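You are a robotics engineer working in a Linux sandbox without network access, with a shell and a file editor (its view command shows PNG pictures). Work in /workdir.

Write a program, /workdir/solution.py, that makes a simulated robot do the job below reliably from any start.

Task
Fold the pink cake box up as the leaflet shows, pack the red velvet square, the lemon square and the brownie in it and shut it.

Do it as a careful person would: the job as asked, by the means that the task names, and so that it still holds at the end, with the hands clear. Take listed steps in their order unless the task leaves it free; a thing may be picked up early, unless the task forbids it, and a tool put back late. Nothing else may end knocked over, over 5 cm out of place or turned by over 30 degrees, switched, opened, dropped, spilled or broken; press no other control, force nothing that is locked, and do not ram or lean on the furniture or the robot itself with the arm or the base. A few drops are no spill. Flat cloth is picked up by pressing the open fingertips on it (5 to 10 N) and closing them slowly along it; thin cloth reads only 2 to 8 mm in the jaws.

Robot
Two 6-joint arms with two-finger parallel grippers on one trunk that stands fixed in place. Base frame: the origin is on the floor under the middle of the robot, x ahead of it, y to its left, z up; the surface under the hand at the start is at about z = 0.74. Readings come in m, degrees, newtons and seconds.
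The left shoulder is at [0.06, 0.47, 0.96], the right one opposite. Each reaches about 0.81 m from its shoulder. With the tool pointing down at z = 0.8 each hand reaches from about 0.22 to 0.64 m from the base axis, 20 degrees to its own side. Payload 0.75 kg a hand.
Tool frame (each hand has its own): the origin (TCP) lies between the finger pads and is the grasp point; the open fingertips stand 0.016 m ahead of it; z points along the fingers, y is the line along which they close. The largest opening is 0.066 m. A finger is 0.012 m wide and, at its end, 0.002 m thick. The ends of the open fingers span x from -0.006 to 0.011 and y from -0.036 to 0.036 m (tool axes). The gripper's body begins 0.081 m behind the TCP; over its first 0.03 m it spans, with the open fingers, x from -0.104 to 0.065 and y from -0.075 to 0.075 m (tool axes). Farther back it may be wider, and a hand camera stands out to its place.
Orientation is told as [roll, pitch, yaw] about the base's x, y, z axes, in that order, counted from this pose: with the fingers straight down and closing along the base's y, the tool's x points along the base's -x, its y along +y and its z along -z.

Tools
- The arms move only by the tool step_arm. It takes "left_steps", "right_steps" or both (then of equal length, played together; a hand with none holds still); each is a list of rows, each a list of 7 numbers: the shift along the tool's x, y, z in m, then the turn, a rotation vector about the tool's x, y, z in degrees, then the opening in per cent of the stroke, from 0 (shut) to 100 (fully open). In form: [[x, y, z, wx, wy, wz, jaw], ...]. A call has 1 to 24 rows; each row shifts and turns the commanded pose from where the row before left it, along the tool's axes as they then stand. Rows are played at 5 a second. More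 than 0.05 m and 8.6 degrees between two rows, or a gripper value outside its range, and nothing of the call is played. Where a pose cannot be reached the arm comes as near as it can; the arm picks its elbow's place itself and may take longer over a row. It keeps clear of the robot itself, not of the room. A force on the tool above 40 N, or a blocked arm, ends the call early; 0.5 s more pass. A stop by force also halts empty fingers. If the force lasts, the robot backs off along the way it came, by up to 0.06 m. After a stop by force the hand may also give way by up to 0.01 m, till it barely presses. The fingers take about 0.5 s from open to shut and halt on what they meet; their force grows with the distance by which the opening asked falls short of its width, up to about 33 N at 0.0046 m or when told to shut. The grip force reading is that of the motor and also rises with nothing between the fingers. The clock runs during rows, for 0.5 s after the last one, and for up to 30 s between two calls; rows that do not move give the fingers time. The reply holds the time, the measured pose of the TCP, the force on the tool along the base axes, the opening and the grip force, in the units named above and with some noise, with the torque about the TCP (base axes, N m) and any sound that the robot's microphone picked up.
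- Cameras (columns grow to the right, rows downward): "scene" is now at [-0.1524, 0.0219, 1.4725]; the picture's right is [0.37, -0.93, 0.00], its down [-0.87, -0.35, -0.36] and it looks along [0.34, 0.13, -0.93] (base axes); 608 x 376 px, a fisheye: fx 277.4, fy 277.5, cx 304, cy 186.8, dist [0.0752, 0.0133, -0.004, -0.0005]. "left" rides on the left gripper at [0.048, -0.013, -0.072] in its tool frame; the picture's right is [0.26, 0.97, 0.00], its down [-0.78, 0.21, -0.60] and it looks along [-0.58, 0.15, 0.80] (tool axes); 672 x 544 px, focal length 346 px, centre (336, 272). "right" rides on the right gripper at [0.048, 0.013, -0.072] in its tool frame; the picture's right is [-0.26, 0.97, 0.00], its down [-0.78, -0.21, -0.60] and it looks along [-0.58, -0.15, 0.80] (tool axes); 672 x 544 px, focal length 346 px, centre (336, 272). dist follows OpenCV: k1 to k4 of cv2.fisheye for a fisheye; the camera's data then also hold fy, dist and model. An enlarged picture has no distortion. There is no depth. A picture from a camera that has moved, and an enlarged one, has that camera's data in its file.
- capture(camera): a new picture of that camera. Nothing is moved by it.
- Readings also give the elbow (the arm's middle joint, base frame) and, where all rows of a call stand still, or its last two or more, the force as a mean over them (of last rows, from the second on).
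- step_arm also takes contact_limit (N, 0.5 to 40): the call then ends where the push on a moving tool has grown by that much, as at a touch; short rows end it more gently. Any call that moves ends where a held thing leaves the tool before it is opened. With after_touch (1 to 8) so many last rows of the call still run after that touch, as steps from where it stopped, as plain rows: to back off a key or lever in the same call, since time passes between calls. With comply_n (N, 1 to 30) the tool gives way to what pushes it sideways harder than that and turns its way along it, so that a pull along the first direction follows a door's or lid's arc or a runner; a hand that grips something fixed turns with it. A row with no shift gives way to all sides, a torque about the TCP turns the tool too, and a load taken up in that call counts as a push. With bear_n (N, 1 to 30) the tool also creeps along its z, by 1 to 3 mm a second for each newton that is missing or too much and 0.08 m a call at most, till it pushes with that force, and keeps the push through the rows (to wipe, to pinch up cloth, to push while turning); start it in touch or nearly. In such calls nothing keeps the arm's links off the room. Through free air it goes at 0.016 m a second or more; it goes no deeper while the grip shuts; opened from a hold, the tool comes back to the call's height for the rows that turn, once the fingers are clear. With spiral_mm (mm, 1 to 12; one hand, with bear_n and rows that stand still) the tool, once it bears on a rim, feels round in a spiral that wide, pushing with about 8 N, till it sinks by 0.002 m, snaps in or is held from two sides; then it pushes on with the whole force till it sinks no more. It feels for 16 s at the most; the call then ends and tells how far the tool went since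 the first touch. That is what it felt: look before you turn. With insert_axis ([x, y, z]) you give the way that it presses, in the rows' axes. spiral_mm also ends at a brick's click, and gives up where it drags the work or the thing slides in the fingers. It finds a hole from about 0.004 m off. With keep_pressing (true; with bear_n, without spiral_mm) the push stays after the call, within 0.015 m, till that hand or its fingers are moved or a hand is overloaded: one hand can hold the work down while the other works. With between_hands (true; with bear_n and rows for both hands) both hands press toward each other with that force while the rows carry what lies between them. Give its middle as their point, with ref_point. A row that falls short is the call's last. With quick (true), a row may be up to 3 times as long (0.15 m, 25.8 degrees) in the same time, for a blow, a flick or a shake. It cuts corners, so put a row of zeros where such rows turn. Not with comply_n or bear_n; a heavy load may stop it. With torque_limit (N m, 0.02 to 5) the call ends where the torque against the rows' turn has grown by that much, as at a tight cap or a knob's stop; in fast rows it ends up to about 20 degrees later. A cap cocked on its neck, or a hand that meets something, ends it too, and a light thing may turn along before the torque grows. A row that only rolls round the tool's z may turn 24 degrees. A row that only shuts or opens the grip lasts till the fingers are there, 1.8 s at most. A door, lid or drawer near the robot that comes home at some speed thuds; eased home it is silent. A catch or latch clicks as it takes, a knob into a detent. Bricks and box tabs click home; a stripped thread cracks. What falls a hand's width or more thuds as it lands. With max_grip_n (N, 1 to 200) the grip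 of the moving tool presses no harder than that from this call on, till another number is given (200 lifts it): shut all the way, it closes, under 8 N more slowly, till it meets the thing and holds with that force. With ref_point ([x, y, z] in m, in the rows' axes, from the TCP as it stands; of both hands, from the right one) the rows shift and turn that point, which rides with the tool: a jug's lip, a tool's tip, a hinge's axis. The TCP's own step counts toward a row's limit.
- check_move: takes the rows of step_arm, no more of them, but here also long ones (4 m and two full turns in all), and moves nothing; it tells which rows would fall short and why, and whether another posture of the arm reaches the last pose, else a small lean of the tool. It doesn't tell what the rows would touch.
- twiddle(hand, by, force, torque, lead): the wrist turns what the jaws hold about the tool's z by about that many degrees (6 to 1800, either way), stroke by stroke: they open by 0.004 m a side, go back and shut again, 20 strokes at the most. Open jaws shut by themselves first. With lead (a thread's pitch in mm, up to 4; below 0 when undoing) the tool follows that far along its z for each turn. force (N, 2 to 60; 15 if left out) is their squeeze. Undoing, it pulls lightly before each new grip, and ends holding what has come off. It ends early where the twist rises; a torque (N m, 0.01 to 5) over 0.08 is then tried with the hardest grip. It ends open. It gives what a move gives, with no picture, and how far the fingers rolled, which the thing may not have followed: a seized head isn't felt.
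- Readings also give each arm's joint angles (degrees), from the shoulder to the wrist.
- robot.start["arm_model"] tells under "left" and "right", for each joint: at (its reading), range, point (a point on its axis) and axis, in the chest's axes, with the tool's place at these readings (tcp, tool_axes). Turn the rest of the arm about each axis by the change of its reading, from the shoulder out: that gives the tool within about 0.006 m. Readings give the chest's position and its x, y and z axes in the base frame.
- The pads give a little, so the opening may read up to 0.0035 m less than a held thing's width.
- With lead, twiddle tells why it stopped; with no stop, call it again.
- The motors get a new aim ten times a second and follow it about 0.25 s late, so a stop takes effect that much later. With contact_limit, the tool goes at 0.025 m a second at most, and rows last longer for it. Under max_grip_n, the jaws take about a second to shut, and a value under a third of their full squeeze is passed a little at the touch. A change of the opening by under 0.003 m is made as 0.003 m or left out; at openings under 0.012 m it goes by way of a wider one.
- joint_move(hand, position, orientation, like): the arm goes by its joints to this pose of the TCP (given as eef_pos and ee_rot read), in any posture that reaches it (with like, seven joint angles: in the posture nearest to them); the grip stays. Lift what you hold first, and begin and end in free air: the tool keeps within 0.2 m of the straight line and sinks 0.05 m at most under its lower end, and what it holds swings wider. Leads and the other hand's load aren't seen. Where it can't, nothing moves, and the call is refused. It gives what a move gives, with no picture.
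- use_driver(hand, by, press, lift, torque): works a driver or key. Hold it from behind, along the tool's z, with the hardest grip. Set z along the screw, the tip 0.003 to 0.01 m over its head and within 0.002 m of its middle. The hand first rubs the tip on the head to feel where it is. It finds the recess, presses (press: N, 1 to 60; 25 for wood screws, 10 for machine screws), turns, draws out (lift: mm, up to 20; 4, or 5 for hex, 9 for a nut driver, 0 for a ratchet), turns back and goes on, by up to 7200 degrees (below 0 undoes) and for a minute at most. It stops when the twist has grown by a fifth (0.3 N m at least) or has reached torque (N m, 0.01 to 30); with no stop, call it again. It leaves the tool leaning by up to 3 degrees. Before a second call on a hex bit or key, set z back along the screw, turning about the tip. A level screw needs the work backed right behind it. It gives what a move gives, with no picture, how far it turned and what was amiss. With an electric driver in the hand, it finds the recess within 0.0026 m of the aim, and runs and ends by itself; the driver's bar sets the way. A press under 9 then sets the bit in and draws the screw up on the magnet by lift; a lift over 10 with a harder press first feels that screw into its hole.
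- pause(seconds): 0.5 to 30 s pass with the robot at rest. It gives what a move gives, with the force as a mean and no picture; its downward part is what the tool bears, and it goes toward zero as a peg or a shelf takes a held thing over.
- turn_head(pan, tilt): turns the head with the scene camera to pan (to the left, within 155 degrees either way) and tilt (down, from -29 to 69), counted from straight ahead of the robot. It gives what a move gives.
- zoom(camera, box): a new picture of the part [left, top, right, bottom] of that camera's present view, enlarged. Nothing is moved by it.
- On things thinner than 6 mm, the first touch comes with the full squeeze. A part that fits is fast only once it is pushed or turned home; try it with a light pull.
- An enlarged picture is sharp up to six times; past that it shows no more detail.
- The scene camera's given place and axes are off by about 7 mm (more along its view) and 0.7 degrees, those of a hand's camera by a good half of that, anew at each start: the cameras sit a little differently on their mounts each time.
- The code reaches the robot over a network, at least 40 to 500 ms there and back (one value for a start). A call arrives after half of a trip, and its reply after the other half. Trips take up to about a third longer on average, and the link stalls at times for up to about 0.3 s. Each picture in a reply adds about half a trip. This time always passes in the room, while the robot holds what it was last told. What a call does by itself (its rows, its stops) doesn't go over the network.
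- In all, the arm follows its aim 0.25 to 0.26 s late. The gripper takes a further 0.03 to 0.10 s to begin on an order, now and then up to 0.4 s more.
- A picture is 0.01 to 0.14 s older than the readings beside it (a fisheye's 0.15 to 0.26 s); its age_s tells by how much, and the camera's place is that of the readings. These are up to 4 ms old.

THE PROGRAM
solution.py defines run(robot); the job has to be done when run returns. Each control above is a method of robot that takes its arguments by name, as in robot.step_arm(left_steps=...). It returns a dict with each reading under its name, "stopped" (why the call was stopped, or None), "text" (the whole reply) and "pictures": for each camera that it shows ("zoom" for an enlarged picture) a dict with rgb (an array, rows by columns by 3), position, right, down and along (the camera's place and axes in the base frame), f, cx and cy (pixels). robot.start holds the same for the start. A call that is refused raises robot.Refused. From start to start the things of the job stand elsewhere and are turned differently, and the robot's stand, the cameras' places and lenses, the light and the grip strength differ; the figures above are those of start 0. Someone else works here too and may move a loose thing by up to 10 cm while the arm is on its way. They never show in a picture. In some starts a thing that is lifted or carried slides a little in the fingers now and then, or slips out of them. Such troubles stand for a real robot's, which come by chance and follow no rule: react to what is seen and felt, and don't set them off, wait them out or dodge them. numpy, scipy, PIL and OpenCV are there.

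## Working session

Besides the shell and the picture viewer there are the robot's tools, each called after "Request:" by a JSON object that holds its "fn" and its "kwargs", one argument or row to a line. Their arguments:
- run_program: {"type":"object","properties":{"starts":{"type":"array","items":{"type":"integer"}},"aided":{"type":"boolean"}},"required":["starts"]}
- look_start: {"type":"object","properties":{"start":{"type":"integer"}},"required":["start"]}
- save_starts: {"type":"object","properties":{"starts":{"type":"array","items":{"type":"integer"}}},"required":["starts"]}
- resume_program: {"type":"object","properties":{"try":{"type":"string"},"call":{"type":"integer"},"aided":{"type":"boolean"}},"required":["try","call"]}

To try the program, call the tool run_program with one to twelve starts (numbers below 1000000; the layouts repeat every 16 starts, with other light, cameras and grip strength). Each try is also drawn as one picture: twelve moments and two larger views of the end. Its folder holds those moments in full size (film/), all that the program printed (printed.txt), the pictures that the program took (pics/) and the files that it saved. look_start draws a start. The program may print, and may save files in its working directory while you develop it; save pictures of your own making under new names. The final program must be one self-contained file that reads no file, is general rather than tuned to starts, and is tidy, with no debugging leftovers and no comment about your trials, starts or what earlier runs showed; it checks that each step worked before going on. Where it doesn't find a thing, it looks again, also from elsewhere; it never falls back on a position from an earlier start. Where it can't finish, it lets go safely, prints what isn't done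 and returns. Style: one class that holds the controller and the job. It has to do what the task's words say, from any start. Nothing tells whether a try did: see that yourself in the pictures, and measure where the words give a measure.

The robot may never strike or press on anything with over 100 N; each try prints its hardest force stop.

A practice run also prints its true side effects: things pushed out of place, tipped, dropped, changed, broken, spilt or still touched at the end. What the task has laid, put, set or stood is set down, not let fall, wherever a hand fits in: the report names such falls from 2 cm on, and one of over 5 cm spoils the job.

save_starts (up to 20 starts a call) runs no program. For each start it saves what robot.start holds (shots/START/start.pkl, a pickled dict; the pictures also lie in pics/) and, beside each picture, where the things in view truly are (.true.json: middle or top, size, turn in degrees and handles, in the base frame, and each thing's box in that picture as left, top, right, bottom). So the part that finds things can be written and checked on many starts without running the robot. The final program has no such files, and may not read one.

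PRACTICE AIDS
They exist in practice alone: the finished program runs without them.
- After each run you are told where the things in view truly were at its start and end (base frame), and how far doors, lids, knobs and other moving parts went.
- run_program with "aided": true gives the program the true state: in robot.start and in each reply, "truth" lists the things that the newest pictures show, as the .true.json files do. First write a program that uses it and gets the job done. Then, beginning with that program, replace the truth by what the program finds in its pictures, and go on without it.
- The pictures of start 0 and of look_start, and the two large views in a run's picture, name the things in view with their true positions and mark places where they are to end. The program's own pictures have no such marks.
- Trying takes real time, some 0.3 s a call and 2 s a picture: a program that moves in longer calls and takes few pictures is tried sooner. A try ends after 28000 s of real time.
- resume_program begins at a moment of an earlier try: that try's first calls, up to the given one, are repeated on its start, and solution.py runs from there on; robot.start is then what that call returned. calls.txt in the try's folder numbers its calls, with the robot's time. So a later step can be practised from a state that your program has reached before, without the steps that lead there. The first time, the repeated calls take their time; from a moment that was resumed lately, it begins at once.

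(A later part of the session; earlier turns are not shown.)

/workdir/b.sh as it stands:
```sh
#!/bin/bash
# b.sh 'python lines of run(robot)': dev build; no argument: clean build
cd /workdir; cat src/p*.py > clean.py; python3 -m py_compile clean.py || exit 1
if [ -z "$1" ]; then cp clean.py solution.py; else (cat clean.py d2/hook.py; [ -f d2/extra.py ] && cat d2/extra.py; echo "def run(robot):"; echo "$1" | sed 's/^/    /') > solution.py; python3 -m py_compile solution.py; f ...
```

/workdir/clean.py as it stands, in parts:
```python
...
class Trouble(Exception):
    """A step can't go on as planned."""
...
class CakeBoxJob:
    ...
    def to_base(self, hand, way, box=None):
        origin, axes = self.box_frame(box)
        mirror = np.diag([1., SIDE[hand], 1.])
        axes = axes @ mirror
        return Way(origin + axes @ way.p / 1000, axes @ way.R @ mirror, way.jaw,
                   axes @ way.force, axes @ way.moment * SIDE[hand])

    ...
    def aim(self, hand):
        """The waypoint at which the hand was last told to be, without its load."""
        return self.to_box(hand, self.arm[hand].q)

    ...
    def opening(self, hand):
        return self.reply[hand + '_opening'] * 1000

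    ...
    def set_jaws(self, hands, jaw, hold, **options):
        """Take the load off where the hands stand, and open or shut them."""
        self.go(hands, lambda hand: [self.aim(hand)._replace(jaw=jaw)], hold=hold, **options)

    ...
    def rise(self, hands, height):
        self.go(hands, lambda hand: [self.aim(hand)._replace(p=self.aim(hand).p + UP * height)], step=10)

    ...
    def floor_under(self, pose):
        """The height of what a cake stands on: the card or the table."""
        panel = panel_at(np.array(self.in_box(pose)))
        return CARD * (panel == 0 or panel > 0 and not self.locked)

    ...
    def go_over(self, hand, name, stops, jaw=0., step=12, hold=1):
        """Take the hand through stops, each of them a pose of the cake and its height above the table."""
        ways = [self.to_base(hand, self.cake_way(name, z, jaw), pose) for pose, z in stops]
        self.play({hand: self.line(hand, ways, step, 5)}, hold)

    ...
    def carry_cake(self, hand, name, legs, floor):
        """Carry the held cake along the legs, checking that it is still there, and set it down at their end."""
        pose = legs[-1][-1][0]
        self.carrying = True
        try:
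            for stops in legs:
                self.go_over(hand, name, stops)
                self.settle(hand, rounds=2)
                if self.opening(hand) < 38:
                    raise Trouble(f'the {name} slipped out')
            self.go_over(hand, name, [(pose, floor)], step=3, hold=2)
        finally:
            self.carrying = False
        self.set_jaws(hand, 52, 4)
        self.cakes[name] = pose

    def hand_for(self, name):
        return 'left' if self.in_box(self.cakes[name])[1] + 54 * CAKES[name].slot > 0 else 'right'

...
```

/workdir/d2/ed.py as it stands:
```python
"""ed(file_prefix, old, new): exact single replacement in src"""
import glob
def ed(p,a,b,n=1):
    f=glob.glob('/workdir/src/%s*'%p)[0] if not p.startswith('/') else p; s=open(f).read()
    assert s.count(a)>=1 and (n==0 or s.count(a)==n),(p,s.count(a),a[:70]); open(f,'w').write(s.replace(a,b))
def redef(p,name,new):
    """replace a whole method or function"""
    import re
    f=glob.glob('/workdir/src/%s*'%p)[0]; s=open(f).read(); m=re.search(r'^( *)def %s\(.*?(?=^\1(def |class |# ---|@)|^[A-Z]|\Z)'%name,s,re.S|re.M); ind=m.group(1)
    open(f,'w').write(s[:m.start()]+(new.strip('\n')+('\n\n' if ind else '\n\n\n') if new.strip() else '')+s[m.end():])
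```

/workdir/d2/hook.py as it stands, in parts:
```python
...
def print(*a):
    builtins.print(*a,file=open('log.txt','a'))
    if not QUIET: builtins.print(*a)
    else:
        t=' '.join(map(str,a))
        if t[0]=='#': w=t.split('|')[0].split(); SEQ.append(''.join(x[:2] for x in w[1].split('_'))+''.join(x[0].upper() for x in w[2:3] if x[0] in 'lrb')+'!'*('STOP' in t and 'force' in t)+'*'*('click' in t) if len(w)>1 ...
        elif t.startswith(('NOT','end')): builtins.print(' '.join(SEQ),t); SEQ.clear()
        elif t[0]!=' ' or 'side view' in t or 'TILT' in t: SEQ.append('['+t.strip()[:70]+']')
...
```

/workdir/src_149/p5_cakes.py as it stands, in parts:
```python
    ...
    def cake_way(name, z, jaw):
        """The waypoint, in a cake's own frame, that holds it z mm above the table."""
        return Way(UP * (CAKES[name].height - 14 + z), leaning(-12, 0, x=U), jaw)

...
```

```bash
cd /workdir; cat src/p3_eyes.py
```

```text
    # ------------------------------------------------------------------ hand cameras

    def hand_view(self, hand):
        picture = self.robot.capture(camera=hand)['pictures'][hand]
        return SimpleNamespace(hand=hand, q=self.joints(hand), rgb=picture['rgb'], given=pinhole(picture))

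    def hand_camera(self, view, errors=None):
        p, R = self.actual(view.hand, view.q, errors)[:2]
        offset, axes = self.arm[view.hand].camera
        return view.given._replace(p=p + R @ offset, R=R @ axes)

    def find_camera_mount(self, hand, views):
        """Place a hand's camera relative to the fingertips, by the open fingers' outlines in its pictures."""
        image = blur(np.median([view.rgb.max(2) for view in views], 0), .8)
        given = views[0].given
        guess = given._replace(p=np.array([.0483, -.0128 * SIDE[hand], -.0728]),
                               R=self.nominal(hand, views[0].q)[1].T @ given.R)
        X, along = [], []
        for g in (1, -1):
            for corner, slope in (([-.0027, g * .0333, .016], [-.351, g * .0955, -1]),
                                  ([.0071, g * .0355, .016], [.202, g * .4385, -1])):
                X += [np.add(corner, np.multiply(slope, d)) for d in np.linspace(.002, .04, 12)]
                along += [slope] * 12
            X += [[x, g * .0333, .016] for x in np.linspace(-.001, .005, 6)]
            along += [U] * 6
        X = np.array(X)
        inside = np.column_stack([np.full(len(X), .002), np.sign(X[:, 1]) * .0345, X[:, 2] - .004])

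        def contrast(uv):
            v = sample(image, uv)
            return (v[:, 4:] - v[:, :-4]) * (v[:, :-4] < 100)

        cam = fit_edges(guess, X, np.array(along), X - inside, contrast, (45, 30, 15, 8, 4, 3), [.004] * 6).cam
        self.arm[hand].camera = (cam.p - TIP, cam.R)

    def locate_camera(self, view):
        """Fit a hand camera's pose in the box frame (in metres) to the outline of the flat blank."""
        rgb = blur(view.rgb, .8)
        pink = rgb[..., 0] - rgb[..., 1]
        square = np.ones((9, 9), 'u1')
        dark = cv2.dilate(cv2.morphologyEx(np.uint8(rgb.max(2) < 75), cv2.MORPH_OPEN, square), square).astype('f4')
        clear = panel_at(CUTS.p + 6 * CUTS.normal) < 0
        X, out = (CUTS.p[clear] + UP * CARD / 2) / 1000, CUTS.normal[clear]

        def contrast(uv):
            v = sample(pink, uv)
            seen = (uv > 3).all(2) & (uv < np.subtract(pink.shape[::-1], 3)).all(2) & (sample(dark, uv) == 0)
            return (v[:, :-4] - v[:, 4:]) * seen[:, 2:-2]

        origin, axes = self.box_frame()
        cam = self.hand_camera(view)
        guess = cam._replace(p=axes.T @ (cam.p - origin), R=axes.T @ cam.R)
        return fit_edges(guess, X, np.cross(out, UP), out, contrast, (60, 50, 40, 30, 20, 14, 8, 5, 4, 4),
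                         [.02] * 3 + [.12] * 3)

    def survey(self):
        """Measure the arms' errors and the blank's pose from both hands' pictures of the flat blank."""
        views = []
        place = np.r_[np.clip(self.box[0], .34, .40), self.box[1], 0]
        for k, (u, v, z, roll, pitch, spin) in enumerate(SURVEY):
            way = Way(np.array([u, v, z], float), from_rpy([roll, pitch, 0]) @ turn(UP, spin), STROKE)
            if k == 0:
                self.fly(BOTH, way, 150, place)
            else:
                self.play({hand: self.line(hand, [self.to_base(hand, way, place)], 25, 5) for hand in BOTH}, 1)
            self.settle(BOTH)
            views += [self.hand_view(hand) for hand in BOTH]
        for hand in BOTH:
            self.find_camera_mount(hand, [view for view in views if view.hand == hand])
        fits = [(view, self.locate_camera(view)) for view in views]
        floor = np.diag([.0005] * 3 + [.002] * 3) ** 2
        fits = [(view, fit.cam, np.linalg.cholesky(np.linalg.inv(fit.covariance + floor)).T)
                for view, fit in fits if fit.matched > max(70, .85 * fit.found)]
        if min(sum(view.hand == hand for view, _, _ in fits) for hand in BOTH) < 5:
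            return False

        def residuals(x):
            errors = dict(zip(BOTH, x[3:].reshape(2, -1)))
            origin, axes = self.box_frame(x[:3])
            terms = [e / ARM_SPREAD for e in errors.values()]
            for view, seen, weight in fits:
                cam = self.hand_camera(view, errors[view.hand])
                terms.append(weight @ np.r_[axes.T @ (cam.p - origin) - seen.p, logm(axes.T @ cam.R @ seen.R.T)])
            return np.concatenate(terms)

        x = np.r_[self.box, np.zeros(2 * len(ARM_SPREAD))]
        for tolerance in (1000, 30, 6, 3, 2, 2):
            r = residuals(x)
            J = np.column_stack([(residuals(x + e * 1e-5) - r) / 1e-5 for e in np.eye(len(x))])
            weighted = J.T / np.hypot(1, r / tolerance)
            x = x - np.linalg.solve(weighted @ J, weighted @ r)
        if np.std(residuals(x)) > 2:
            return False
        self.box = x[:3]
        for hand, errors in zip(BOTH, x[3:].reshape(2, -1)):
            self.arm[hand].errors = errors
        return True

    # ------------------------------------------------------------------ head camera

    def head_view(self, point, half_width, half_height=None):
        """An enlarged picture around a point in the base frame; its size is in pixels of the plain view."""
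        eye = self.head.fisheye
        ray = pinhole(eye).R.T @ (point - eye['position'])
        K = np.array([[eye['f'], 0, eye['cx']], [0, eye['fy'], eye['cy']], [0, 0, 1]])
        centre = cv2.fisheye.distortPoints((ray[:2] / ray[2])[None, None], K, np.array(eye['dist']))[0, 0]
        half = np.array([half_width, half_height or half_width])
        box = np.r_[centre - half, centre + half].astype(int).tolist()
        picture = self.robot.zoom(camera='scene', box=box)['pictures']['zoom']
        return SimpleNamespace(rgb=picture['rgb'], given=pinhole(picture))

    def table_view(self):
        """The head camera's picture of the whole table, and its camera."""
        view = self.head_view(np.array([.42, 0, TABLE]), 150, 90)
        return self.head_camera(view), view.rgb

    def head_camera(self, view, error=None):
        """The view's camera, shifted and turned about the work place by its measured error."""
        error = self.head.error if error is None else error
        pivot = np.array([WORK_PLACE[0] + .05, 0, TABLE])
        Q = expm(error[3:])
        return view.given._replace(p=pivot + Q @ (view.given.p - pivot) + error[:3], R=Q @ view.given.R)

    def box_view(self):
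        """A picture of the box with its pinkness and how much each pixel counts."""
        origin, axes = self.box_frame()
        view = self.head_view(origin + axes @ [.04, 0, .02], 64 if len(self.locked) == 2 else 86)
        view.pink, view.weight = pinkness(view.rgb)
        edge = project(self.head_camera(view), PLATFORM_EDGE[[0, -1]] + .01 * U) / 2
        cv2.fillConvexPoly(view.weight, np.int32([*edge, *edge[::-1] + (0, 999)]), 0)
        view.glare = halved(np.clip((blur(view.rgb[..., 0], .8) - 200) / 25, 0, 1))
        if self.head.backdrop:
            earlier, masks = self.head.backdrop
            pixels = np.dstack(np.meshgrid(*(np.arange(1., n, 2) for n in view.rgb.shape[1::-1])))
            pink, bright = cv2.split(sample(masks, project(earlier, view.given.p + rays(view.given, pixels)) / 2))
            view.weight *= (1 - pink) * (1 - bright * view.glare * (1 - view.pink))
            view.pink = np.maximum(view.pink, view.glare * (1 - bright))
        return view

    def draw_box(self, cam, box, angles, shape):
        origin, axes = self.box_frame(box)
        return draw_card(cam._replace(p=axes.T @ (cam.p - origin) * 1000, R=axes.T @ cam.R), angles, shape)

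    def find_blank(self):
        """Find the flat blank anywhere on the table before the robot."""
        cam, rgb = self.table_view()
        cells = table_grid(4)
        pink = sample(pinkness(rgb)[0], project(cam, cells) / 2)
        pink = cv2.copyMakeBorder(pink, *[63] * 4, cv2.BORDER_CONSTANT, value=0)
        offsets = np.dstack(np.mgrid[-252:253:4, -252:253:4])
        best = (0,)
        for heading in range(-88, 90, 2):
            shape = np.float32(panel_at(offsets @ turn(UP, heading)[:2, :2]) >= 0)
            template = 1.5 * shape - .5 * cv2.dilate(shape, disc(13))
            _, score, _, (col, row) = cv2.minMaxLoc(cv2.matchTemplate(pink, template, cv2.TM_CCORR) / shape.sum())
            best = max(best, (score, *cells[row, col, :2], np.radians(heading)))
        if best[0] < .7:
            return False
        self.box = np.array(best[1:])
        return True

    def align_head_camera(self, view):
        """Correct the head camera so that it shows the flat blank where the hands' cameras found it."""
        def model(error):
            return self.draw_box(self.head_camera(view, error), self.box, {}, view.pink.shape)

        self.head.error = descend(model, view, np.zeros(6), np.zeros(6), np.array([.015] * 3 + [.012] * 3),
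                                  np.array([.001, .001, .003, .01, .01, .005]), (10, 8, 4, 4, 2, 1.2, 1.2))
        beside = cv2.dilate(model(self.head.error), disc(9)) < .1
        masks = np.float32(np.dstack([view.pink > .3, halved(view.rgb[..., 0]) > 175]) & beside[..., None])
        self.head.backdrop = (view.given, cv2.dilate(masks, disc(5)))

    def track(self, view):
        """Fit the box's pose and hinge angles to a picture; tell the share of the box that doesn't match."""
        cam = self.head_camera(view)
        prior = np.r_[self.box, [self.expected.get(n, self.angle[n]) for n in HINGES]]
        loose = {'back': 2, **dict.fromkeys(self.settled, .01), **dict.fromkeys(self.expected, 25)}
        spread = np.r_[.02, .02, .1, [loose.get(n, 6) for n in HINGES]]
        steps = np.r_[.001, .001, .008, [1 if n in ('back', 'lid') or 'outer' in n else 2 for n in HINGES]]

        def model(x):
            return self.draw_box(cam, x[:3], dict(zip(HINGES, x[3:])), view.pink.shape)

        def cost(x):
            wrong = np.minimum(blur((model(x) - view.pink) * view.weight, 1.5) ** 2, .3)
            return wrong.sum() + 2 * np.log1p(((x - prior) / spread) ** 2).sum()

        def scan(x, names):
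            for k, name in enumerate(HINGES, 3):
                if name in names:
                    x = min([x] + [np.r_[x[:k], a, x[k + 1:]] for a in range(0, 112, 3)], key=cost)
            return x

        stiff = np.r_[1, 1, 1, [.1 if n in ('back', 'lid') else .01 for n in HINGES]]
        x = descend(model, view, prior, prior, spread * stiff, steps, (10, 6, 3))
        doubtful = {'front', *self.expected} if len(self.locked) < 2 else self.expected
        x = descend(model, view, scan(x, doubtful), prior, spread / 4, steps, (4, 2))
        x = descend(model, view, scan(x, self.expected), prior, spread, steps, (2, 1.2, 1.2))
        drawn = model(x)
        wrong = np.abs(blur((drawn - view.pink) * view.weight, 1.5)) * (cv2.dilate(drawn, disc(11)) > .5) > .5
        return x, wrong.sum() / max(drawn.sum(), 1)

    def side_view(self):
        """The middle of a hand camera's picture from beside the box."""
        self.fly('left', Way(np.array([0., 180, 177]), leaning(0, 40, y=U), STROKE), 177)
        view = self.hand_view('left')
        self.rest('left')
        cam = self.hand_camera(view)
        zoom = 600 / cam.f
        shift = 280 - zoom * project(cam, self.box_frame()[0] + .05 * UP)
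        view.cam = cam._replace(f=zoom * cam.f, centre=zoom * cam.centre + shift)
        view.pink, view.weight = pinkness(cv2.warpAffine(view.rgb, np.c_[zoom * np.eye(2), shift], (560, 560)))
        return view

    def measure_lid(self, view):
        """Fit the lid and its flap to a view from the side; from the head, a lid ajar looks shut."""
        def model(x):
            angles = {**self.angle, 'front': 90, 'back': 90, 'lid': x[3], 'flap': x[4]}
            return self.draw_box(view.cam._replace(p=view.cam.p + x[:3]), self.box, angles, view.pink.shape)

        starts = [np.r_[ZERO, angles] for angles in ((90, 90), (70, 105), (50, 55), (50, 15), (25, 58), (0, 60))]
        fits = [descend(model, view, x, x, np.r_[[.003] * 3, 15, 25], np.r_[[.001] * 3, 1, 2], (6, 3, 1.5))
                for x in starts]
        x = min(fits, key=lambda x: np.abs((model(x) - view.pink) * view.weight).sum())
        self.angle.update(back=90, lid=x[3], flap=x[4])

    def view_with_cakes(self):
        """Like box_view, but the cakes in the picture are noted and don't count."""
        view = self.box_view()
        cam = self.head_camera(view)
        self.spot_cakes(cam, view.rgb)
        for name, pose in self.cakes.items():
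            corners = np.vstack([cake_outline(pose, z, CAKE_HALF + 5) for z in (0, CAKES[name].height + CARD)])
            cv2.fillConvexPoly(view.weight, cv2.convexHull(np.int32(project(cam, corners) / 2)), 0)
        return view

    def search_box(self, view, last):
        """The pose, within a hand's width of the last one, at which the box as it is folded matches best."""
        cam, angles = self.head_camera(view), {**self.angle, **self.expected}
        poses = last + np.mgrid[-6:7, -6:7, -3:4].reshape(3, -1).T * [.02, .02, .17]
        gain = (2 * view.pink - 1) * view.weight
        return max(poses, key=lambda pose: (self.draw_box(cam, pose, angles, gain.shape) * gain).sum())

    def look(self):
        """With the hands at rest, see where the box stands and how far each hinge is folded."""
        for hand in BOTH:
            if self.miss(hand) > 10:
                self.anchor(hand)
        view, last = self.view_with_cakes(), self.box
        x, misfit = self.track(view)
        # If that fits badly, the box may have been pushed away, with the step done or not.
        for outcome in (self.expected, {name: self.angle[name] for name in self.expected}):
            if misfit > .025:
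                self.expected = outcome
                self.box = self.search_box(view, last)
                x, misfit = min((x, misfit), self.track(self.view_with_cakes()), key=lambda fit: fit[1])
        if misfit > .15:
            raise Trouble('the box does not look as it should')
        lid_moved = 'lid' in self.expected
        self.box, self.angle, self.expected = x[:3], dict(zip(HINGES, x[3:])), {}
        if lid_moved:
            self.measure_lid(self.side_view())
```

```bash
cd /workdir; grep -l -E "slipped|left the tool" runs/*/printed.txt runs/*/log.txt 2>/dev/null | tail -20; grep -h -E "cake.*STOP" runs/*/log.txt runs/*/printed.txt 2>/dev/null | cut -c1-160 | sort -u | tail; echo; grep -h -E "^#[0-9]+ .*lost" runs/1[0-9][0-9]_*/log.txt | awk '{print $2}' | sort | uniq -c; echo; cat runs/14[56]_*/printed.txt | sort | uniq -c
```

```text
runs/045_start7/printed.txt
runs/046_start7/printed.txt
runs/047_start7/printed.txt
runs/060_start7/printed.txt
runs/092_start4/printed.txt
runs/092_start4/log.txt
#548 pack_cake b STOP#542(force stopped in row 2 (right hand): the force on the tool passed its limit at 43 N (the reading) | Rt84(94) | 0,-34,-1 
#558 pack_cake b STOP#552(force stopped in row 2 (right hand): the force on the tool passed its limit at 44 N (the reading) |  | 2,-35,-1 

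     19 shut_lid
      3 squeeze_front

      1 Not done: the cakes are in the way of the folding
      3 pack_cake: the lemon square was not between the fingers
      1 pack_cake: the red velvet square was not between the fingers
      2 park_cake: the brownie was not between the fingers
      1 park_cake: the lemon square was not between the fingers
      9 park_cake: the red velvet square was not between the fingers
      1 prise_front: the arm was stopped: stopped in row 2 (left hand): the force on the tool passed its limit at 40 N (the readings are from after the stop); the commanded pose is now the measured one
      1 squeeze_front: the arm was stopped: stopped in row 19 (left hand): the force on the tool passed its limit at 40 N (the readings are from after the stop); the commanded pose is now the measured one
      1 squeeze_front: the arm was stopped: stopped in row 20 (right hand): the force on the tool passed its limit at 40 N (the readings are from after the stop); the commanded pose is now the measured one
      2 stand_front: a hand did not get to its place
```

```bash
cd /workdir; sed -n 1,140p src/p1_head.py
```

```text
"""Fold a roll-end cake box from its flat blank, pack three cake squares in it and shut it.

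Frames. The base frame is in metres. The box frame is in millimetres: its origin is under the
middle of the box's floor, u points toward the lid, v to the left and z up. Hand motions are
written for the left hand in the box frame and are mirrored in v for the right hand.
A hinge angle is 0 when flat and 90 when its panel stands as in the finished box.
"""
import re
from collections import namedtuple
from types import SimpleNamespace

import cv2
import numpy as np
from scipy.spatial.transform import Rotation

BOTH = ('left', 'right')
SIDE = {'left': 1, 'right': -1}
OTHER = {'left': 'right', 'right': 'left'}
U, V, UP = np.eye(3)
ZERO = np.zeros(3)

TABLE = 0.74                            # m
CARD = 2.8                              # mm, thickness of the board
WORK_PLACE = np.array([0.37, 0., 0.])   # x, y (m) and heading (rad) at which the box is folded
EAR_IN = 42                             # degrees; from there on the side wall pushes an ear home
LID_SHUT = 82                           # degrees
LOCKED_SIDE = {'front ear': 89, 'back ear': 89, 'outer': 90, 'top': 84, 'inner': 96}

STROKE = 66.                            # mm, widest opening of the jaws
TIP = np.array([0.0022, 0., 0.016])     # middle of the fingertips' ends, from the TCP
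POINT_DOWN = np.diag([-1., 1., -1.])    # tool axes at roll = pitch = yaw = 0
JOINTS = [0, 1, 3, 4, 5, 6]             # those of the seven readings that move
STIFFNESS = np.array([70., 200., 260., 12., 40., 10.])              # N m / rad
FRICTION = np.radians([0.14, 0.9, 0.37, 0.14, 0.2, 0.15])           # lag of each joint
SAG = np.radians([0, 2.66, 1.45, 4.5, 2.6, 0])                      # for a metre of the weight's lever
# Spread of an arm's unknowns: joint offsets, tip offset, base offset, bending under its weight.
ARM_SPREAD = np.r_[np.radians([1, 1, 1, 2, 2, 3]), [0.003] * 3, [0.001] * 3, np.radians([1, 2, 5, 5])]

# Boxes that hold the open gripper: lowest and highest corner, from the fingertips (mm, tool axes).
GRIPPER = np.array([[(-12, -44, -22), (10, 44, 0)], [(-30, -62, -97), (27, 62, -35)],
                    [(-38, -75, -123), (22, 75, -97)], [(22, -24, -115), (66, 24, -92)],
                    [(-122, -22, -162), (-40, 22, -113)]])
PLATFORM_EDGE = np.array([(.18, y, .83) for y in np.arange(-.6, .6, .01)])

# Where the hands' cameras view the flat blank from: u, v, z (mm), roll, pitch and spin (degrees).
SURVEY = [(-30, 130, 120, -10, 10, 0), (-30, 140, 80, -15, 20, -55), (0, 130, 100, -35, 15, -30),
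          (20, 120, 90, -45, 0, 0), (-30, 110, 90, -40, -10, 30), (-50, 120, 110, -20, 0, 60),
          (-60, 120, 70, -10, 10, 20), (-60, 120, 100, -30, -15, -40)]

# A waypoint: middle of the fingertips (mm), tool axes, opening (mm), force (N) and moment (N m).
Way = namedtuple('Way', 'p R jaw force moment', defaults=(0., ZERO, ZERO))
Panel = namedtuple('Panel', 'parent pivot axis shape')
Camera = namedtuple('Camera', 'p R f centre')

# A cake square: its height (mm), its top's colour as a multiple of the table's, how far the tints
# of that colour may be off, and its slot in the box (left, right or middle).
Cake = namedtuple('Cake', 'height colour spread slot')
CAKES = {'lemon square': Cake(28, (1.57, 1.3, .29), (.4, .15, .45), 1),
         'brownie': Cake(25, (.51, .31, .21), (.45, .17, .22), -1),
         'red velvet square': Cake(30, (1.6, 1.47, 1.27), (.27, .08, .07), 0)}
CAKE_HALF = 23.                         # mm, half a square's side


class Trouble(Exception):
    """A step can't go on as planned."""


def sind(a):
    return np.sin(np.radians(a))


def cosd(a):
    return np.cos(np.radians(a))


def unit(v):
    return np.asarray(v, float) / np.linalg.norm(v)


def expm(w):
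    return cv2.Rodrigues(np.asarray(w, float))[0]


def logm(R):
    return Rotation.from_matrix(R).as_rotvec()


def turn(axis, degrees):
    return expm(np.asarray(axis) * np.radians(degrees))


def nearest_rotation(M):
    u, _, vt = np.linalg.svd(M)
    return u @ vt


def from_rpy(angles):
    return Rotation.from_euler('xyz', angles, degrees=True).as_matrix() @ POINT_DOWN


def to_rpy(R):
    return Rotation.from_matrix(R @ POINT_DOWN).as_euler('xyz', degrees=True)


def frame(z, y):
    """Tool axes with the fingers along z, closing as nearly as may be along y."""
    z = unit(z)
    y = unit(y - z * np.dot(y, z))
    return np.column_stack([np.cross(y, z), y, z])


def leaning(du, dv, x=None, y=None):
    """Tool axes with the wrist leaning off the vertical by du and dv degrees, and one more axis given."""
    tilt = np.hypot(du, dv) + 1e-9
    z = -np.array([du * sind(tilt) / tilt, dv * sind(tilt) / tilt, cosd(tilt)])
    return frame(z, np.cross(z, x) if y is None else y)


def pinhole(picture):
    axes = nearest_rotation(np.column_stack([picture['right'], picture['down'], picture['along']]))
    return Camera(np.array(picture['position']), axes, picture['f'], np.array([picture['cx'], picture['cy']]))


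def rays(cam, uv):
    return np.dstack([(uv - cam.centre) / cam.f, np.ones(uv.shape[:2])]) @ cam.R.T


def project(cam, X):
    """Pixels of the points X in a pinhole camera."""
    Y = (X - cam.p) @ cam.R
    return cam.centre + cam.f * Y[..., :2] / np.maximum(Y[..., 2:], 1e-3)


def sample(image, uv):
    uv = (uv - .5).astype('f4')
    return cv2.remap(image, uv[..., 0], uv[..., 1], cv2.INTER_LINEAR, borderMode=cv2.BORDER_REPLICATE)


def blur(image, sigma):
    return cv2.GaussianBlur(np.asarray(image, 'f4'), (0, 0), sigma)
```

```bash
cd /workdir; tail -25 runs/092_start4/log.txt | cut -c1-170; grep -h -E "^#[0-9]+ (pack|park|spread|gather)" runs/1[0-9][0-9]_*/log.txt | awk -F'|' '{print $3}' | wc -l; python3 - <<'E'
import glob,re
# box jumps between consecutive looks
for f in sorted(glob.glob('/workdir/runs/1[0-9][0-9]_*/log.txt')):
    prev=None
    for l in open(f):
        m=re.match(r'#(\d+) (\S*).*\| (-?\d+),(-?\d+),(-?\d+)',l)
        if m:
            p=[int(m[i]) for i in(3,4,5)]
            if prev and m[2] not in('slide_blank','shift_box','stand_back') and (abs(p[0]-prev[0])>33 or abs(p[1]-prev[1])>20 or ('cake' in m[2] and max(abs(p[0]-prev[0]),abs(p[1]-prev[1]))>6)): print(f.split('/')[-2],l.strip()[:110],prev)
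            prev=p
E
```

```text
#346 prise_side r | fl5? Ri12 | -4,22,3 ERR[-0.4 -1.1 -0.9] 
#355 slide_blank |  | 1,4,1 
#372 lift_side r | Ro32? | 2,4,1 
#391 roll_side r <click> | Rfe76? Rbe78? Ro89? Rt86? Ri96? | 0,3,-1 ERR[-1.5 -0.5 -0.7] 
#403 prise_side l | Li5(8) | 1,-8,-0 ERR[-1.2 -0.  -1.1] 
#419 lift_side l | Lw5? Lo37? Li12 Rfe77(89) | 1,-7,-0 ERR[-0.6 -0.2 -1.2] 
#438 roll_side l <click> | Lbe77? Lo90? Lt89 Li97? | -1,-5,2 
#449 stand_front | F90? Lfe82? Rfe78? Rbe86? | -6,-4,2 ERR[ 1.8  0.1 -1. ] 
#461 fold_flap | B72? fl65? Lbe84? | -10,-3,1 ERR[ 1.3 -0.4 -0.8] 
#475 fold_wings | lid-5? fl53? Lw55 Rbe91? Rw51 | -22,-4,1 
#487 shift_box | Li102? | -1,-1,-0 
#510 pack_cake l |  | -1,-2,-0 
     lem 2,47,0 (1,46,-7)
#541 pack_cake b |  | -1,-2,-0 
     bro 5,-49,0 (4,-48,4)
#551 spread_cakes | Rbe96? | -1,0,-0 
     red 6,336,6 (4,336,4) | lem 4,56,-3 (2,55,-9) | bro 6,-60,3 (6,-58,3)
#570 pack_cake r |  | -1,0,-0 
     red 7,-1,0 (4,-2,2)
#581 tuck_wings | B98? lid-7? Lw103? Rfe79(89) Rw102 | 3,-28,4 ERR[ 2.5  0.3 -0.8] 
#592 shut_lid STOP#585(lost) | lid80? fl95? | -2,-27,4 
     side view: lid 89 flap 90 (91.5)
#602 press_lid | B93 lid77? fl89? Rbe101(89) | -2,-27,4 
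     side view: lid 89 flap 90 (91.5)
end #605 sim 1353s real 1195s cpu 47s
409
103_start7 #496 tuck_wings | B89? lid6? Lw102 Rw103? | -1,26,-6 [-5, 2, -3]
104_start3 #612 tuck_wings | B88? lid6? fl49? Lw102 Rw103? | -10,24,-1 ERR[2.  0.5 0.1] [-11, 1, 0]
107_start7 #489 gather_cake l |  | -2,-10,-2 [-5, 2, -3]
107_start7 #503 gather_cake l |  | -3,-24,-1 [-2, -10, -2]
107_start7 #518 gather_cake l |  | -3,-34,-1 [-3, -24, -1]
108_start7 #502 gather_cake b | Rt84(93) | 6,1,-6 [-5, 2, -3]
110_start16 #176 squeeze_front STOP#170(force stopped in row 20 (left hand): the force on the tool passed its limit at 40  [3, 0, 3]
110_start2 #251 prise_side r | Ri11(7) | 1,20,-0 [-1, -1, 1]
110_start2 #528 tuck_wings | B92? Lw72? Rw105 | -4,-29,-2 ERR[ 3.3  1.2 -0.5] [-11, 2, 0]
110_start21 #151 squeeze_front STOP#145(force stopped in row 17 (right hand): the force on the tool passed its limit at 40 [5, 2, 0]
113_start21 #581 shut_lid | B97? lid-5? fl75? | -29,-5,3 [25, -5, 3]
113_start21 #652 shut_lid | B100? lid-10? fl78? | -37,14,0 m7 [22, 16, 0]
113_start21 #675 shut_lid | F91? B103? lid-14? fl82? | -35,-1,-0 m14 [24, 0, 0]
114_start21 #584 shut_lid | B97? lid-7? fl76? | -29,-6,2 [32, -4, 2]
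116_start21 #593 shut_lid | B99? lid-9? fl87? | -35,7,1 m26 [21, 9, 1]
118_start17 #377 prise_side l | Li7 Rfe79(89) | 0,-22,0 [0, -1, 0]
118_start20 #296 prise_side r | Ri6 | -2,22,1 ERR[-0.4 -0.9 -0.8] [-3, -1, 2]
123_start17 #651 spoil | lid-16? fl59? | -50,-1,-2 ERR[ 2.8 -0.1  0.3] [17, -1, -2]
125_start17 #687 tuck_flap | B101? lid9? fl54? | -12,-38,-3 ERR[12.  -0.4  1. ] m62 [2, -2, -1]
129_start17 #713 shut_lid | B90? lid61? fl99? | 55,-5,-1 [3, -2, -1]
133_start32 #631 shut_lid | lid1? fl73? | -48,-5,0 ERR[ 2.4 -1.2  0.3] [0, -4, 0]
133_start33 #615 shut_lid | F91? B101? lid-8? fl81? | -40,9,-2 ERR[ 2.5 -0.2  0.4] m16 [15, 11, -2]
133_start35 #361 prise_side l | Li4 | -4,-14,-1 [2, 7, 0]
133_start35 #641 shut_lid | B95? lid-2? fl76? | -43,5,-2 m18 [12, 6, -2]
133_start36 #286 prise_side r | Lw32 Ri4 | -1,20,-1 [-1, -2, -1]
133_start36 #438 fold_flap | B87(68) lid0(27) fl53? Li96(93) Rw-5? | 35,49,4 m11 [0, 1, 0]
133_start37 #565 shut_lid | B96? lid-3? fl76? | -38,-9,-0 m16 [20, -10, 0]
133_start38 #583 shut_lid | F91? lid-5? fl77? | -42,-4,3 ERR[ 0.3 -2.3 -0.9] m12 [14, -4, 3]
133_start39 #511 gather_cake l |  | -9,-9,-2 [-6, -1, -1]
133_start39 #590 shut_lid | F91? B100? lid-10? fl81? | -38,0,2 m19 [19, 0, 2]
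133_start39 #616 shut_lid | B96? lid-3? fl78? | -31,-2,2 m12 [24, -3, 2]
133_start40 #560 shut_lid | B100? lid-9? fl80? | -41,1,-0 ERR[ 2.2 -1.2 -0.5] m22 [19, 2, 0]
133_start42 #589 shut_lid | B95? lid-2? fl76? | -38,-4,1 ERR[ 1.1  0.9 -0.7] m24 [18, -4, 1]
133_start43 #162 squeeze_front STOP#156(force stopped in row 20 (right hand): the force on the tool passed its limit at 40 [9, -3, 2]
133_start43 #163 squeeze_front | F61(54) fl1? Ro-3? Rt-10? Ri-7? | 106,256,37 ERR[ 52.4 -44.2  -3.6] TILT2 m172 [75, 76, 4]
137_start36 #721 shut_lid | F103(91) lid40? fl93? Lw107? Lt84? | 74,-6,2 m4 [4, 0, 2]
149_start101 #301 prise_side r | Ri4(8) | -2,19,0 [-5, -2, 1]
149_start101 #350 prise_side l | Li5(8) Rt97(84) | 3,-5,1 [1, 16, 0]
```

```bash
cd /workdir; grep -l -E "cake.*STOP" runs/*/log.txt; cat > /tmp/e.py <<'E'
exec(open('d2/ed.py').read())
ed('p5',"""        pose = legs[-1][-1][0]
        self.carrying = True
""","""        start, pose = legs[0][0][0], legs[-1][-1][0]
        self.carrying = True
""")
ed('p5',"""                if self.opening(hand) < 38:
                    raise Trouble(f'the {name} slipped out')
            self.go_over(hand, name, [(pose, floor)], step=3, hold=2)
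        finally:
""","""                if self.opening(hand) < CAKE_HELD:
                    raise Trouble(f'the {name} slipped out')
            self.go_over(hand, name, [(pose, floor)], step=3, hold=2)
        except (Trouble, self.robot.Refused):
            self.take_cake_back(hand, name, start)
            raise
        finally:
""")
ed('p5',"""    def hand_for(self, name):
""","""    def take_cake_back(self, hand, name, pose):
        \"\"\"Go back over the place that a cake came from; if it is still held, lower it there.\"\"\"
        self.rise(hand, max(0, 100 - self.aim(hand).p[2]))
        self.go_over(hand, name, [(pose, 85)], hold=6)
        if self.opening(hand) > CAKE_HELD:
            self.go_over(hand, name, [(pose, self.floor_under(pose))], step=5, hold=2)

    def hand_for(self, name):
""")
ed('p1',"""CAKE_HALF = 23.                         # mm, half a square's side
""","""CAKE_HALF = 23.                         # mm, half a square's side
CAKE_HELD = 38.                         # mm; jaws that read less have lost their cake
""")
E
python3 /tmp/e.py; grep -n -E "^#" runs/149_start101/log.txt | sed -n '18,40p' | cut -c1-120; ls runs/149_start101/*.pkl | tr '\n' ' '
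```

```text
runs/107_start7/log.txt
22:#286 fold_ears r | B70? Rfe70? Rbe68? | -5,-2,1 
23:#301 prise_side r | Ri4(8) | -2,19,0 
24:#318 lift_side r | Ro29? Ri8(12) | -1,19,0 
25:#335 roll_side r <click> | Rfe79? Rbe76? Ro92? Rt95? Ri100? | 1,16,-0 
26:#350 prise_side l | Li5(8) Rt97(84) | 3,-5,1 
27:#365 prise_side l | Li11(15) Rfe78(89) | 1,-14,1 
28:#385 lift_side l | Lo27? | 2,-13,1 
29:#402 roll_side l <click> | Lbe76? Lo90? Lt89? Li93? | 1,-10,1 
30:#413 stand_front | F91 Lfe89? Lbe89? Rbe89? | -6,-6,0 
31:#425 fold_flap | fl65? | -20,-6,-2 
32:#438 shift_box | Lt84 | -3,2,0 
33:#452 fold_wings | B69? fl54? Lw50 Rw49 | -11,5,-1 
34:#465 shift_box |  | -3,3,1 
35:#491 pack_cake l |  | -4,4,-0 
37:#513 pack_cake b |  | -4,4,0 
39:#524 spread_cakes |  | -4,3,0 
42:#540 pack_cake r |  | -4,3,0 
44:#561 pack_cake r |  | -4,3,0 
46:#570 gather_cake l |  | -4,4,0 
48:#586 square_wing l | Lw96 | -6,0,2 
49:#601 square_wing r | Rw95? | -7,9,-0 
50:#611 stand_back | B94? | 0,12,-0 
51:#620 shut_lid | lid84? fl95? | -14,12,-1 
runs/149_start101/s046.pkl runs/149_start101/s066.pkl runs/149_start101/s087.pkl runs/149_start101/s106.pkl runs/149_start101/s114.pkl runs/149_start101/s136.pkl runs/149_start101/s148.pkl runs/149_start101/s157.pkl runs/149_start101/s170.pkl runs/149_start101/s178.pkl runs/149_start101/s190.pkl runs/149_start101/s200.pkl runs/149_start101/s215.pkl runs/149_start101/s225.pkl runs/149_start101/s248.pkl runs/149_start101/s257.pkl runs/149_start101/s271.pkl runs/149_start101/s286.pkl runs/149_start101/s301.pkl runs/149_start101/s318.pkl runs/149_start101/s335.pkl runs/149_start101/s350.pkl runs/149_start101/s365.pkl runs/149_start101/s385.pkl runs/149_start101/s402.pkl runs/149_start101/s413.pkl runs/149_start101/s425.pkl runs/149_start101/s438.pkl runs/149_start101/s452.pkl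 runs/149_start101/s465.pkl runs/149_start101/s491.pkl runs/149_start101/s513.pkl runs/149_start101/s524.pkl runs/149_start101/s540.pkl runs/149_start101/s561.pkl runs/149_start101/s570.pkl runs/149_start101/s586.pkl runs/149_start101/s601.pkl runs/149_start101/s611.pkl runs/149_start101/s623.pkl runs/149_start101/s635.pkl runs/149_start101/s645.pkl 
```

```bash
cd /workdir; ./b.sh "s=begin(robot,'149_start101/465')
n=[0]; go=s.go_over
def faulty(hand,name,stops,*a,**k):
    if s.carrying and len(stops)==4:
        n[0]+=1
        if n[0]==1: go(hand,name,stops,*a,**k); raise Trouble('injected')
        if n[0] in (3,5):
            j=2 if n[0]==3 else 3
            go(hand,name,stops[:j],*a,**k); s.set_jaws(hand,56,3); s.set_jaws(hand,0,3); go(hand,name,stops[j:],*a,**k); return
    go(hand,name,stops,*a,**k)
s.go_over=faulty
play(s,'pack_cakes','pack_cakes')"
```

```text
(no output)
```

Request:
{"fn": "resume_program", "kwargs": {
  "try": "149_start101",
  "call": 465,
  "aided": true
}}

```text
start 101: the program ran to its end; ended at 1068 s after 25 calls; force stops 0; side effects: none; picture: runs/151_start101/film.png
truly, at the start (base frame, m): pink cake box middle [0.335, 0.01, 0.741], turned -100.0 degrees; red velvet square middle [0.286, 0.252, 0.755], turned 4.0 degrees; pink cake box inside top [0.339, 0.009, 0.743], turned -100.0 degrees; lemon square middle [0.524, 0.233, 0.754], turned 53.0 degrees; brownie middle [0.48, -0.317, 0.752], turned -157.0 degrees; pink cake box right outer wall middle [0.312, -0.126, 0.741], turned to -0.0 degrees (shut 90.0, open 0.0); pink cake box right back ear middle [0.384, -0.124, 0.741], turned to 0.0 degrees (shut 90.0, open 0.0); pink cake box right wall top middle [0.306, -0.157, 0.741],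 turned to -0.0 degrees (shut 90.0, open 0.0); pink cake box left inner wall middle [0.37, 0.208, 0.741], turned to -0.0 degrees (shut 90.0, open 0.0); pink cake box left wall top middle [0.364, 0.177, 0.741], turned to -0.0 degrees (shut 90.0, open 0.0); pink cake box right front ear middle [0.244, -0.1, 0.741], turned to -0.0 degrees (shut 90.0, open 0.0); pink cake box back wall middle [0.407, -0.003, 0.741], turned to -0.0 degrees (shut 90.0, open 0.0); pink cake box left outer wall middle [0.359, 0.145, 0.741], turned to -0.0 degrees (shut 90.0, open 0.0); pink cake box right inner wall middle [0.301, -0.188, 0.741], turned to 0.0 degrees (shut 90.0, open 0.0); pink cake box right lid wing middle [0.457, -0.131, 0.741], turned to 0.0 degrees (shut 90.0, open 0.0); pink cake box front wall middle [0.264, 0.022, 0.741], turned to -0.0 degrees (shut 90.0, open 0.0)
truly, at the end (base frame, m): pink cake box middle [0.391, 0.008, 0.782], turned -87.0 degrees; red velvet square middle [0.333, 0.336, 0.755], turned 6.0 degrees; pink cake box inside top [0.394, 0.008, 0.779], turned -87.0 degrees; lemon square middle [0.548, 0.23, 0.754], turned 6.0 degrees; brownie middle [0.476, -0.339, 0.752], turned -97.0 degrees; butter cube middle [0.315, -0.433, 0.757], turned -85.0 degrees; butter plate middle [0.315, -0.46, 0.744], turned -90.0 degrees; butter cube middle [0.315, -0.487, 0.757], turned -94.0 degrees; push pop lid middle [0.43, 0.473, 0.754], turned -90.0 degrees; creaming paddle middle [0.445, -0.46, 0.786], turned 0.0 degrees; swirl-topped sponge middle [0.437, 0.572, 0.766], turned -90.0 degrees; pink cake box left front ear middle [0.4, 0.114, 0.815], turned to 89.3 degrees (shut 90.0, open 0.0); pink cake box left outer wall middle [0.411, 0.118, 0.793],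 turned to 89.5 degrees (shut 90.0, open 0.0); pink cake box left wall top middle [0.439, 0.116, 0.804], turned to 82.1 degrees (shut 90.0, open 0.0); pink cake box left inner wall middle [0.413, 0.111, 0.794], turned to 97.1 degrees (shut 90.0, open 0.0); pink cake box right front ear middle [0.413, -0.096, 0.815], turned to 89.3 degrees (shut 90.0, open 0.0)
truly, parts that move: pink cake box right outer wall turns from 90 (shut) to 0 (open) degrees: -0 at the start, -0.1 to 90.6 on the way, 89.5 at the end; pink cake box right back ear turns from 90 (shut) to 0 (open) degrees: 0 at the start, -23.7 to 134.1 on the way, 89.2 at the end; pink cake box right wall top turns from 90 (shut) to 0 (open) degrees: -0 at the start, -1.4 to 105.1 on the way, 82.8 at the end; pink cake box left inner wall turns from 90 (shut) to 0 (open) degrees: -0 at the start, -0 to 117.1 on the way, 97.1 at the end; pink cake box left wall top turns from 90 (shut) to 0 (open) degrees: -0 at the start, -1.3 to 105.9 on the way, 82.1 at the end; pink cake box right front ear turns from 90 (shut) to 0 (open) degrees: -0 at the start, -0.8 to 131.3 on the way, 89.3 at the end; pink cake box back wall turns from 90 (shut) to 0 (open) degrees: -0 at the start, -0 to 94.7 on the way, 68 at the end; pink cake box left outer wall turns from 90 (shut) to 0 (open) degrees: -0 at the start, -0.1 to 90.6 on the way, 89.5 at the end
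pack_cake: injected
#488 pack_cake l | F80(159) B82? Lw65? Rw73? | 47,11,4 ERR[24.6  2.2  7.1] TILT68 m205
     lem 142,232,9 (?)
#489 pack_cake l | fl63? Lw57? | 81,6,35 ERR[58.8 -3.  37.9] TILT68 m259
     lem 142,232,9 (206,132,-28)
#490 pack_cake l |  | 81,6,35 ERR[58.9 -2.8 37.9] TILT68 m259
     lem 142,232,9 (206,132,-28)
NOT DONE: the box does not look as it should 
end #490 sim 1062s real 80s cpu 7s
```

```bash
cd /workdir; cat > /tmp/e.py <<'E'
exec(open('d2/ed.py').read())
ed('p5',"""            self.take_cake_back(hand, name, start)
""","""            self.take_cake_back(hand, name, sum(legs, [(start, self.floor_under(start))]))
""")
s=open('src/p5_cakes.py').read()
a=s.index("    def take_cake_back"); b=s.index("    def hand_for")
s=s[:a]+'''    def take_cake_back(self, hand, name, stops):
        """If the cake is still in the jaws, return it by way of those stops that it has passed."""
        self.set_jaws(hand, 0, 8)
        if self.opening(hand) > CAKE_HELD:
            here = self.to_base(hand, self.aim(hand)).p
            gaps = [self.to_base(hand, self.cake_way(name, z, 0), pose).p - here for pose, z in stops]
            passed = max(np.linalg.norm(gaps, axis=1).argmin(), 1)
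            self.go_over(hand, name, stops[:passed][::-1], step=8, hold=2)

'''+s[b:]
open('src/p5_cakes.py','w').write(s)
E
python3 /tmp/e.py; ./b.sh "s=begin(robot,'149_start101/465')
n=[0]; go=s.go_over
def faulty(hand,name,stops,*a,**k):
    if s.carrying and len(stops)==4 and not k:
        n[0]+=1
        if n[0]==1: go(hand,name,stops,*a,**k); raise Trouble('injected')
        if n[0] in (3,5):
            j=2 if n[0]==3 else 3
            go(hand,name,stops[:j],*a,**k); s.set_jaws(hand,56,3); s.set_jaws(hand,0,3); go(hand,name,stops[j:],*a,**k); return
    go(hand,name,stops,*a,**k)
s.go_over=faulty
play(s,'pack_cakes','pack_cakes')"
```

```text
(no output)
```

Request:
{"fn": "resume_program", "kwargs": {
  "try": "149_start101",
  "call": 465,
  "aided": true
}}

```text
start 101: the program ran to its end; ended at 1475 s after 224 calls; force stops 0; side effects: none; picture: runs/152_start101/film.png
truly, at the start (base frame, m): pink cake box middle [0.335, 0.01, 0.741], turned -100.0 degrees; red velvet square middle [0.286, 0.252, 0.755], turned 4.0 degrees; pink cake box inside top [0.339, 0.009, 0.743], turned -100.0 degrees; lemon square middle [0.524, 0.233, 0.754], turned 53.0 degrees; brownie middle [0.48, -0.317, 0.752], turned -157.0 degrees; pink cake box right outer wall middle [0.312, -0.126, 0.741], turned to -0.0 degrees (shut 90.0, open 0.0); pink cake box right back ear middle [0.384, -0.124, 0.741], turned to 0.0 degrees (shut 90.0, open 0.0); pink cake box right wall top middle [0.306, -0.157, 0.741], turned to -0.0 degrees (shut 90.0, open 0.0); pink cake box left inner wall middle [0.37, 0.208, 0.741], turned to -0.0 degrees (shut 90.0, open 0.0); pink cake box left wall top middle [0.364, 0.177, 0.741], turned to -0.0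 degrees (shut 90.0, open 0.0); pink cake box right front ear middle [0.244, -0.1, 0.741], turned to -0.0 degrees (shut 90.0, open 0.0); pink cake box back wall middle [0.407, -0.003, 0.741], turned to -0.0 degrees (shut 90.0, open 0.0); pink cake box left outer wall middle [0.359, 0.145, 0.741], turned to -0.0 degrees (shut 90.0, open 0.0); pink cake box right inner wall middle [0.301, -0.188, 0.741], turned to 0.0 degrees (shut 90.0, open 0.0); pink cake box right lid wing middle [0.457, -0.131, 0.741], turned to 0.0 degrees (shut 90.0, open 0.0); pink cake box front wall middle [0.264, 0.022, 0.741], turned to -0.0 degrees (shut 90.0, open 0.0)
truly, at the end (base frame, m): pink cake box middle [0.37, -0.003, 0.741], turned -92.0 degrees; red velvet square middle [0.375, -0.002, 0.758], turned -93.0 degrees; pink cake box inside top [0.374, -0.003, 0.743], turned -92.0 degrees; lemon square middle [0.381, 0.045, 0.757], turned -6.0 degrees; brownie middle [0.374, -0.056, 0.755], turned -91.0 degrees; butter cube middle [0.315, -0.433, 0.757], turned -85.0 degrees; butter plate middle [0.315, -0.46, 0.744], turned -90.0 degrees; butter cube middle [0.315, -0.487, 0.757], turned -94.0 degrees; push pop lid middle [0.43, 0.473, 0.754], turned -90.0 degrees; creaming paddle middle [0.445, -0.46, 0.786], turned 0.0 degrees; push pop lid middle [0.52, 0.473, 0.754], turned -90.0 degrees; swirl-topped sponge middle [0.437, 0.572, 0.766], turned -90.0 degrees; pink cake box right lid wing middle [0.434, -0.115, 0.84], turned to 49.1 degrees (shut 90.0, open 0.0); pink cake box left lid wing middle [0.44, 0.105, 0.84], turned to 49.6 degrees (shut 90.0, open 0.0); pink cake box left wall top middle [0.373, 0.102, 0.8], turned to 82.2 degrees (shut 90.0, open 0.0); pink cake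 box right wall top middle [0.368, -0.108, 0.8], turned to 82.8 degrees (shut 90.0, open 0.0)
truly, parts that move: pink cake box right outer wall turns from 90 (shut) to 0 (open) degrees: -0 at the start, -0 to 89.5 on the way, 89.5 at the end; pink cake box right back ear turns from 90 (shut) to 0 (open) degrees: 0 at the start, 0 to 89.2 on the way, 89.2 at the end; pink cake box right wall top turns from 90 (shut) to 0 (open) degrees: -0 at the start, -0 to 82.8 on the way, 82.8 at the end; pink cake box left inner wall turns from 90 (shut) to 0 (open) degrees: -0 at the start, -0 to 97.1 on the way, 97 at the end; pink cake box left wall top turns from 90 (shut) to 0 (open) degrees: -0 at the start, -0 to 82.2 on the way, 82.2 at the end; pink cake box right front ear turns from 90 (shut) to 0 (open) degrees: -0 at the start, -0 to 89.3 on the way, 89.3 at the end; pink cake box back wall turns from 90 (shut) to 0 (open) degrees: -0 at the start, -0 to 68 on the way, 68 at the end; pink cake box left outer wall turns from 90 (shut) to 0 (open) degrees: -0 at the start, -0 to 89.6 on the way, 89.5 at the end
pack_cake: injected
#489 pack_cake l |  | -4,2,0 
     lem 183,227,5 (?)
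#515 pack_cake l |  | -4,2,0 
     lem 6,48,0 (5,48,-0)
pack_cake: the brownie was not between the fingers
#539 pack_cake b |  | -4,2,0 
     bro 181,-361,-5 (?)
pack_cake: the brownie slipped out
#564 pack_cake b <thud> |  | -4,2,0 
     bro 88,-360,-3 (?)
#585 pack_cake b |  | -4,2,0 
     bro 5,-48,-1 (6,-48,1)
#599 spread_cakes |  | -3,2,0 
     red -32,336,6 (-32,335,5) | lem 7,60,-3 (6,60,-4) | bro 5,-50,0 (6,-51,3)
pack_cake: the red velvet square slipped out
#623 pack_cake r <thud> |  | -3,2,0 
     red -10,335,-1 (?)
#645 pack_cake r |  | -3,8,-0 
     red 5,3,0 (4,4,0)
#656 gather_cake l |  | -1,3,-1 
     red 4,3,1 (4,3,1) | lem 8,62,-5 (7,62,-5) | bro 4,-53,0 (6,-52,3)
#667 gather_cake l |  | 1,-3,-1 
     red 5,4,1 (4,3,1) | lem 8,63,-5 (7,62,-5) | bro 5,-52,0 (6,-53,3)
#677 gather_cake l |  | 2,-3,-1 
     red 4,3,1 (5,3,1) | lem 7,54,-6 (7,54,-6) | bro 5,-53,1 (6,-53,3)
#689 gather_cake l |  | 2,-1,-1 
     red 5,1,-1 (4,2,-2) | lem 10,48,-4 (8,48,-5) | bro 6,-53,1 (6,-53,3)
end #689 sim 1474s real 554s cpu 15s
```

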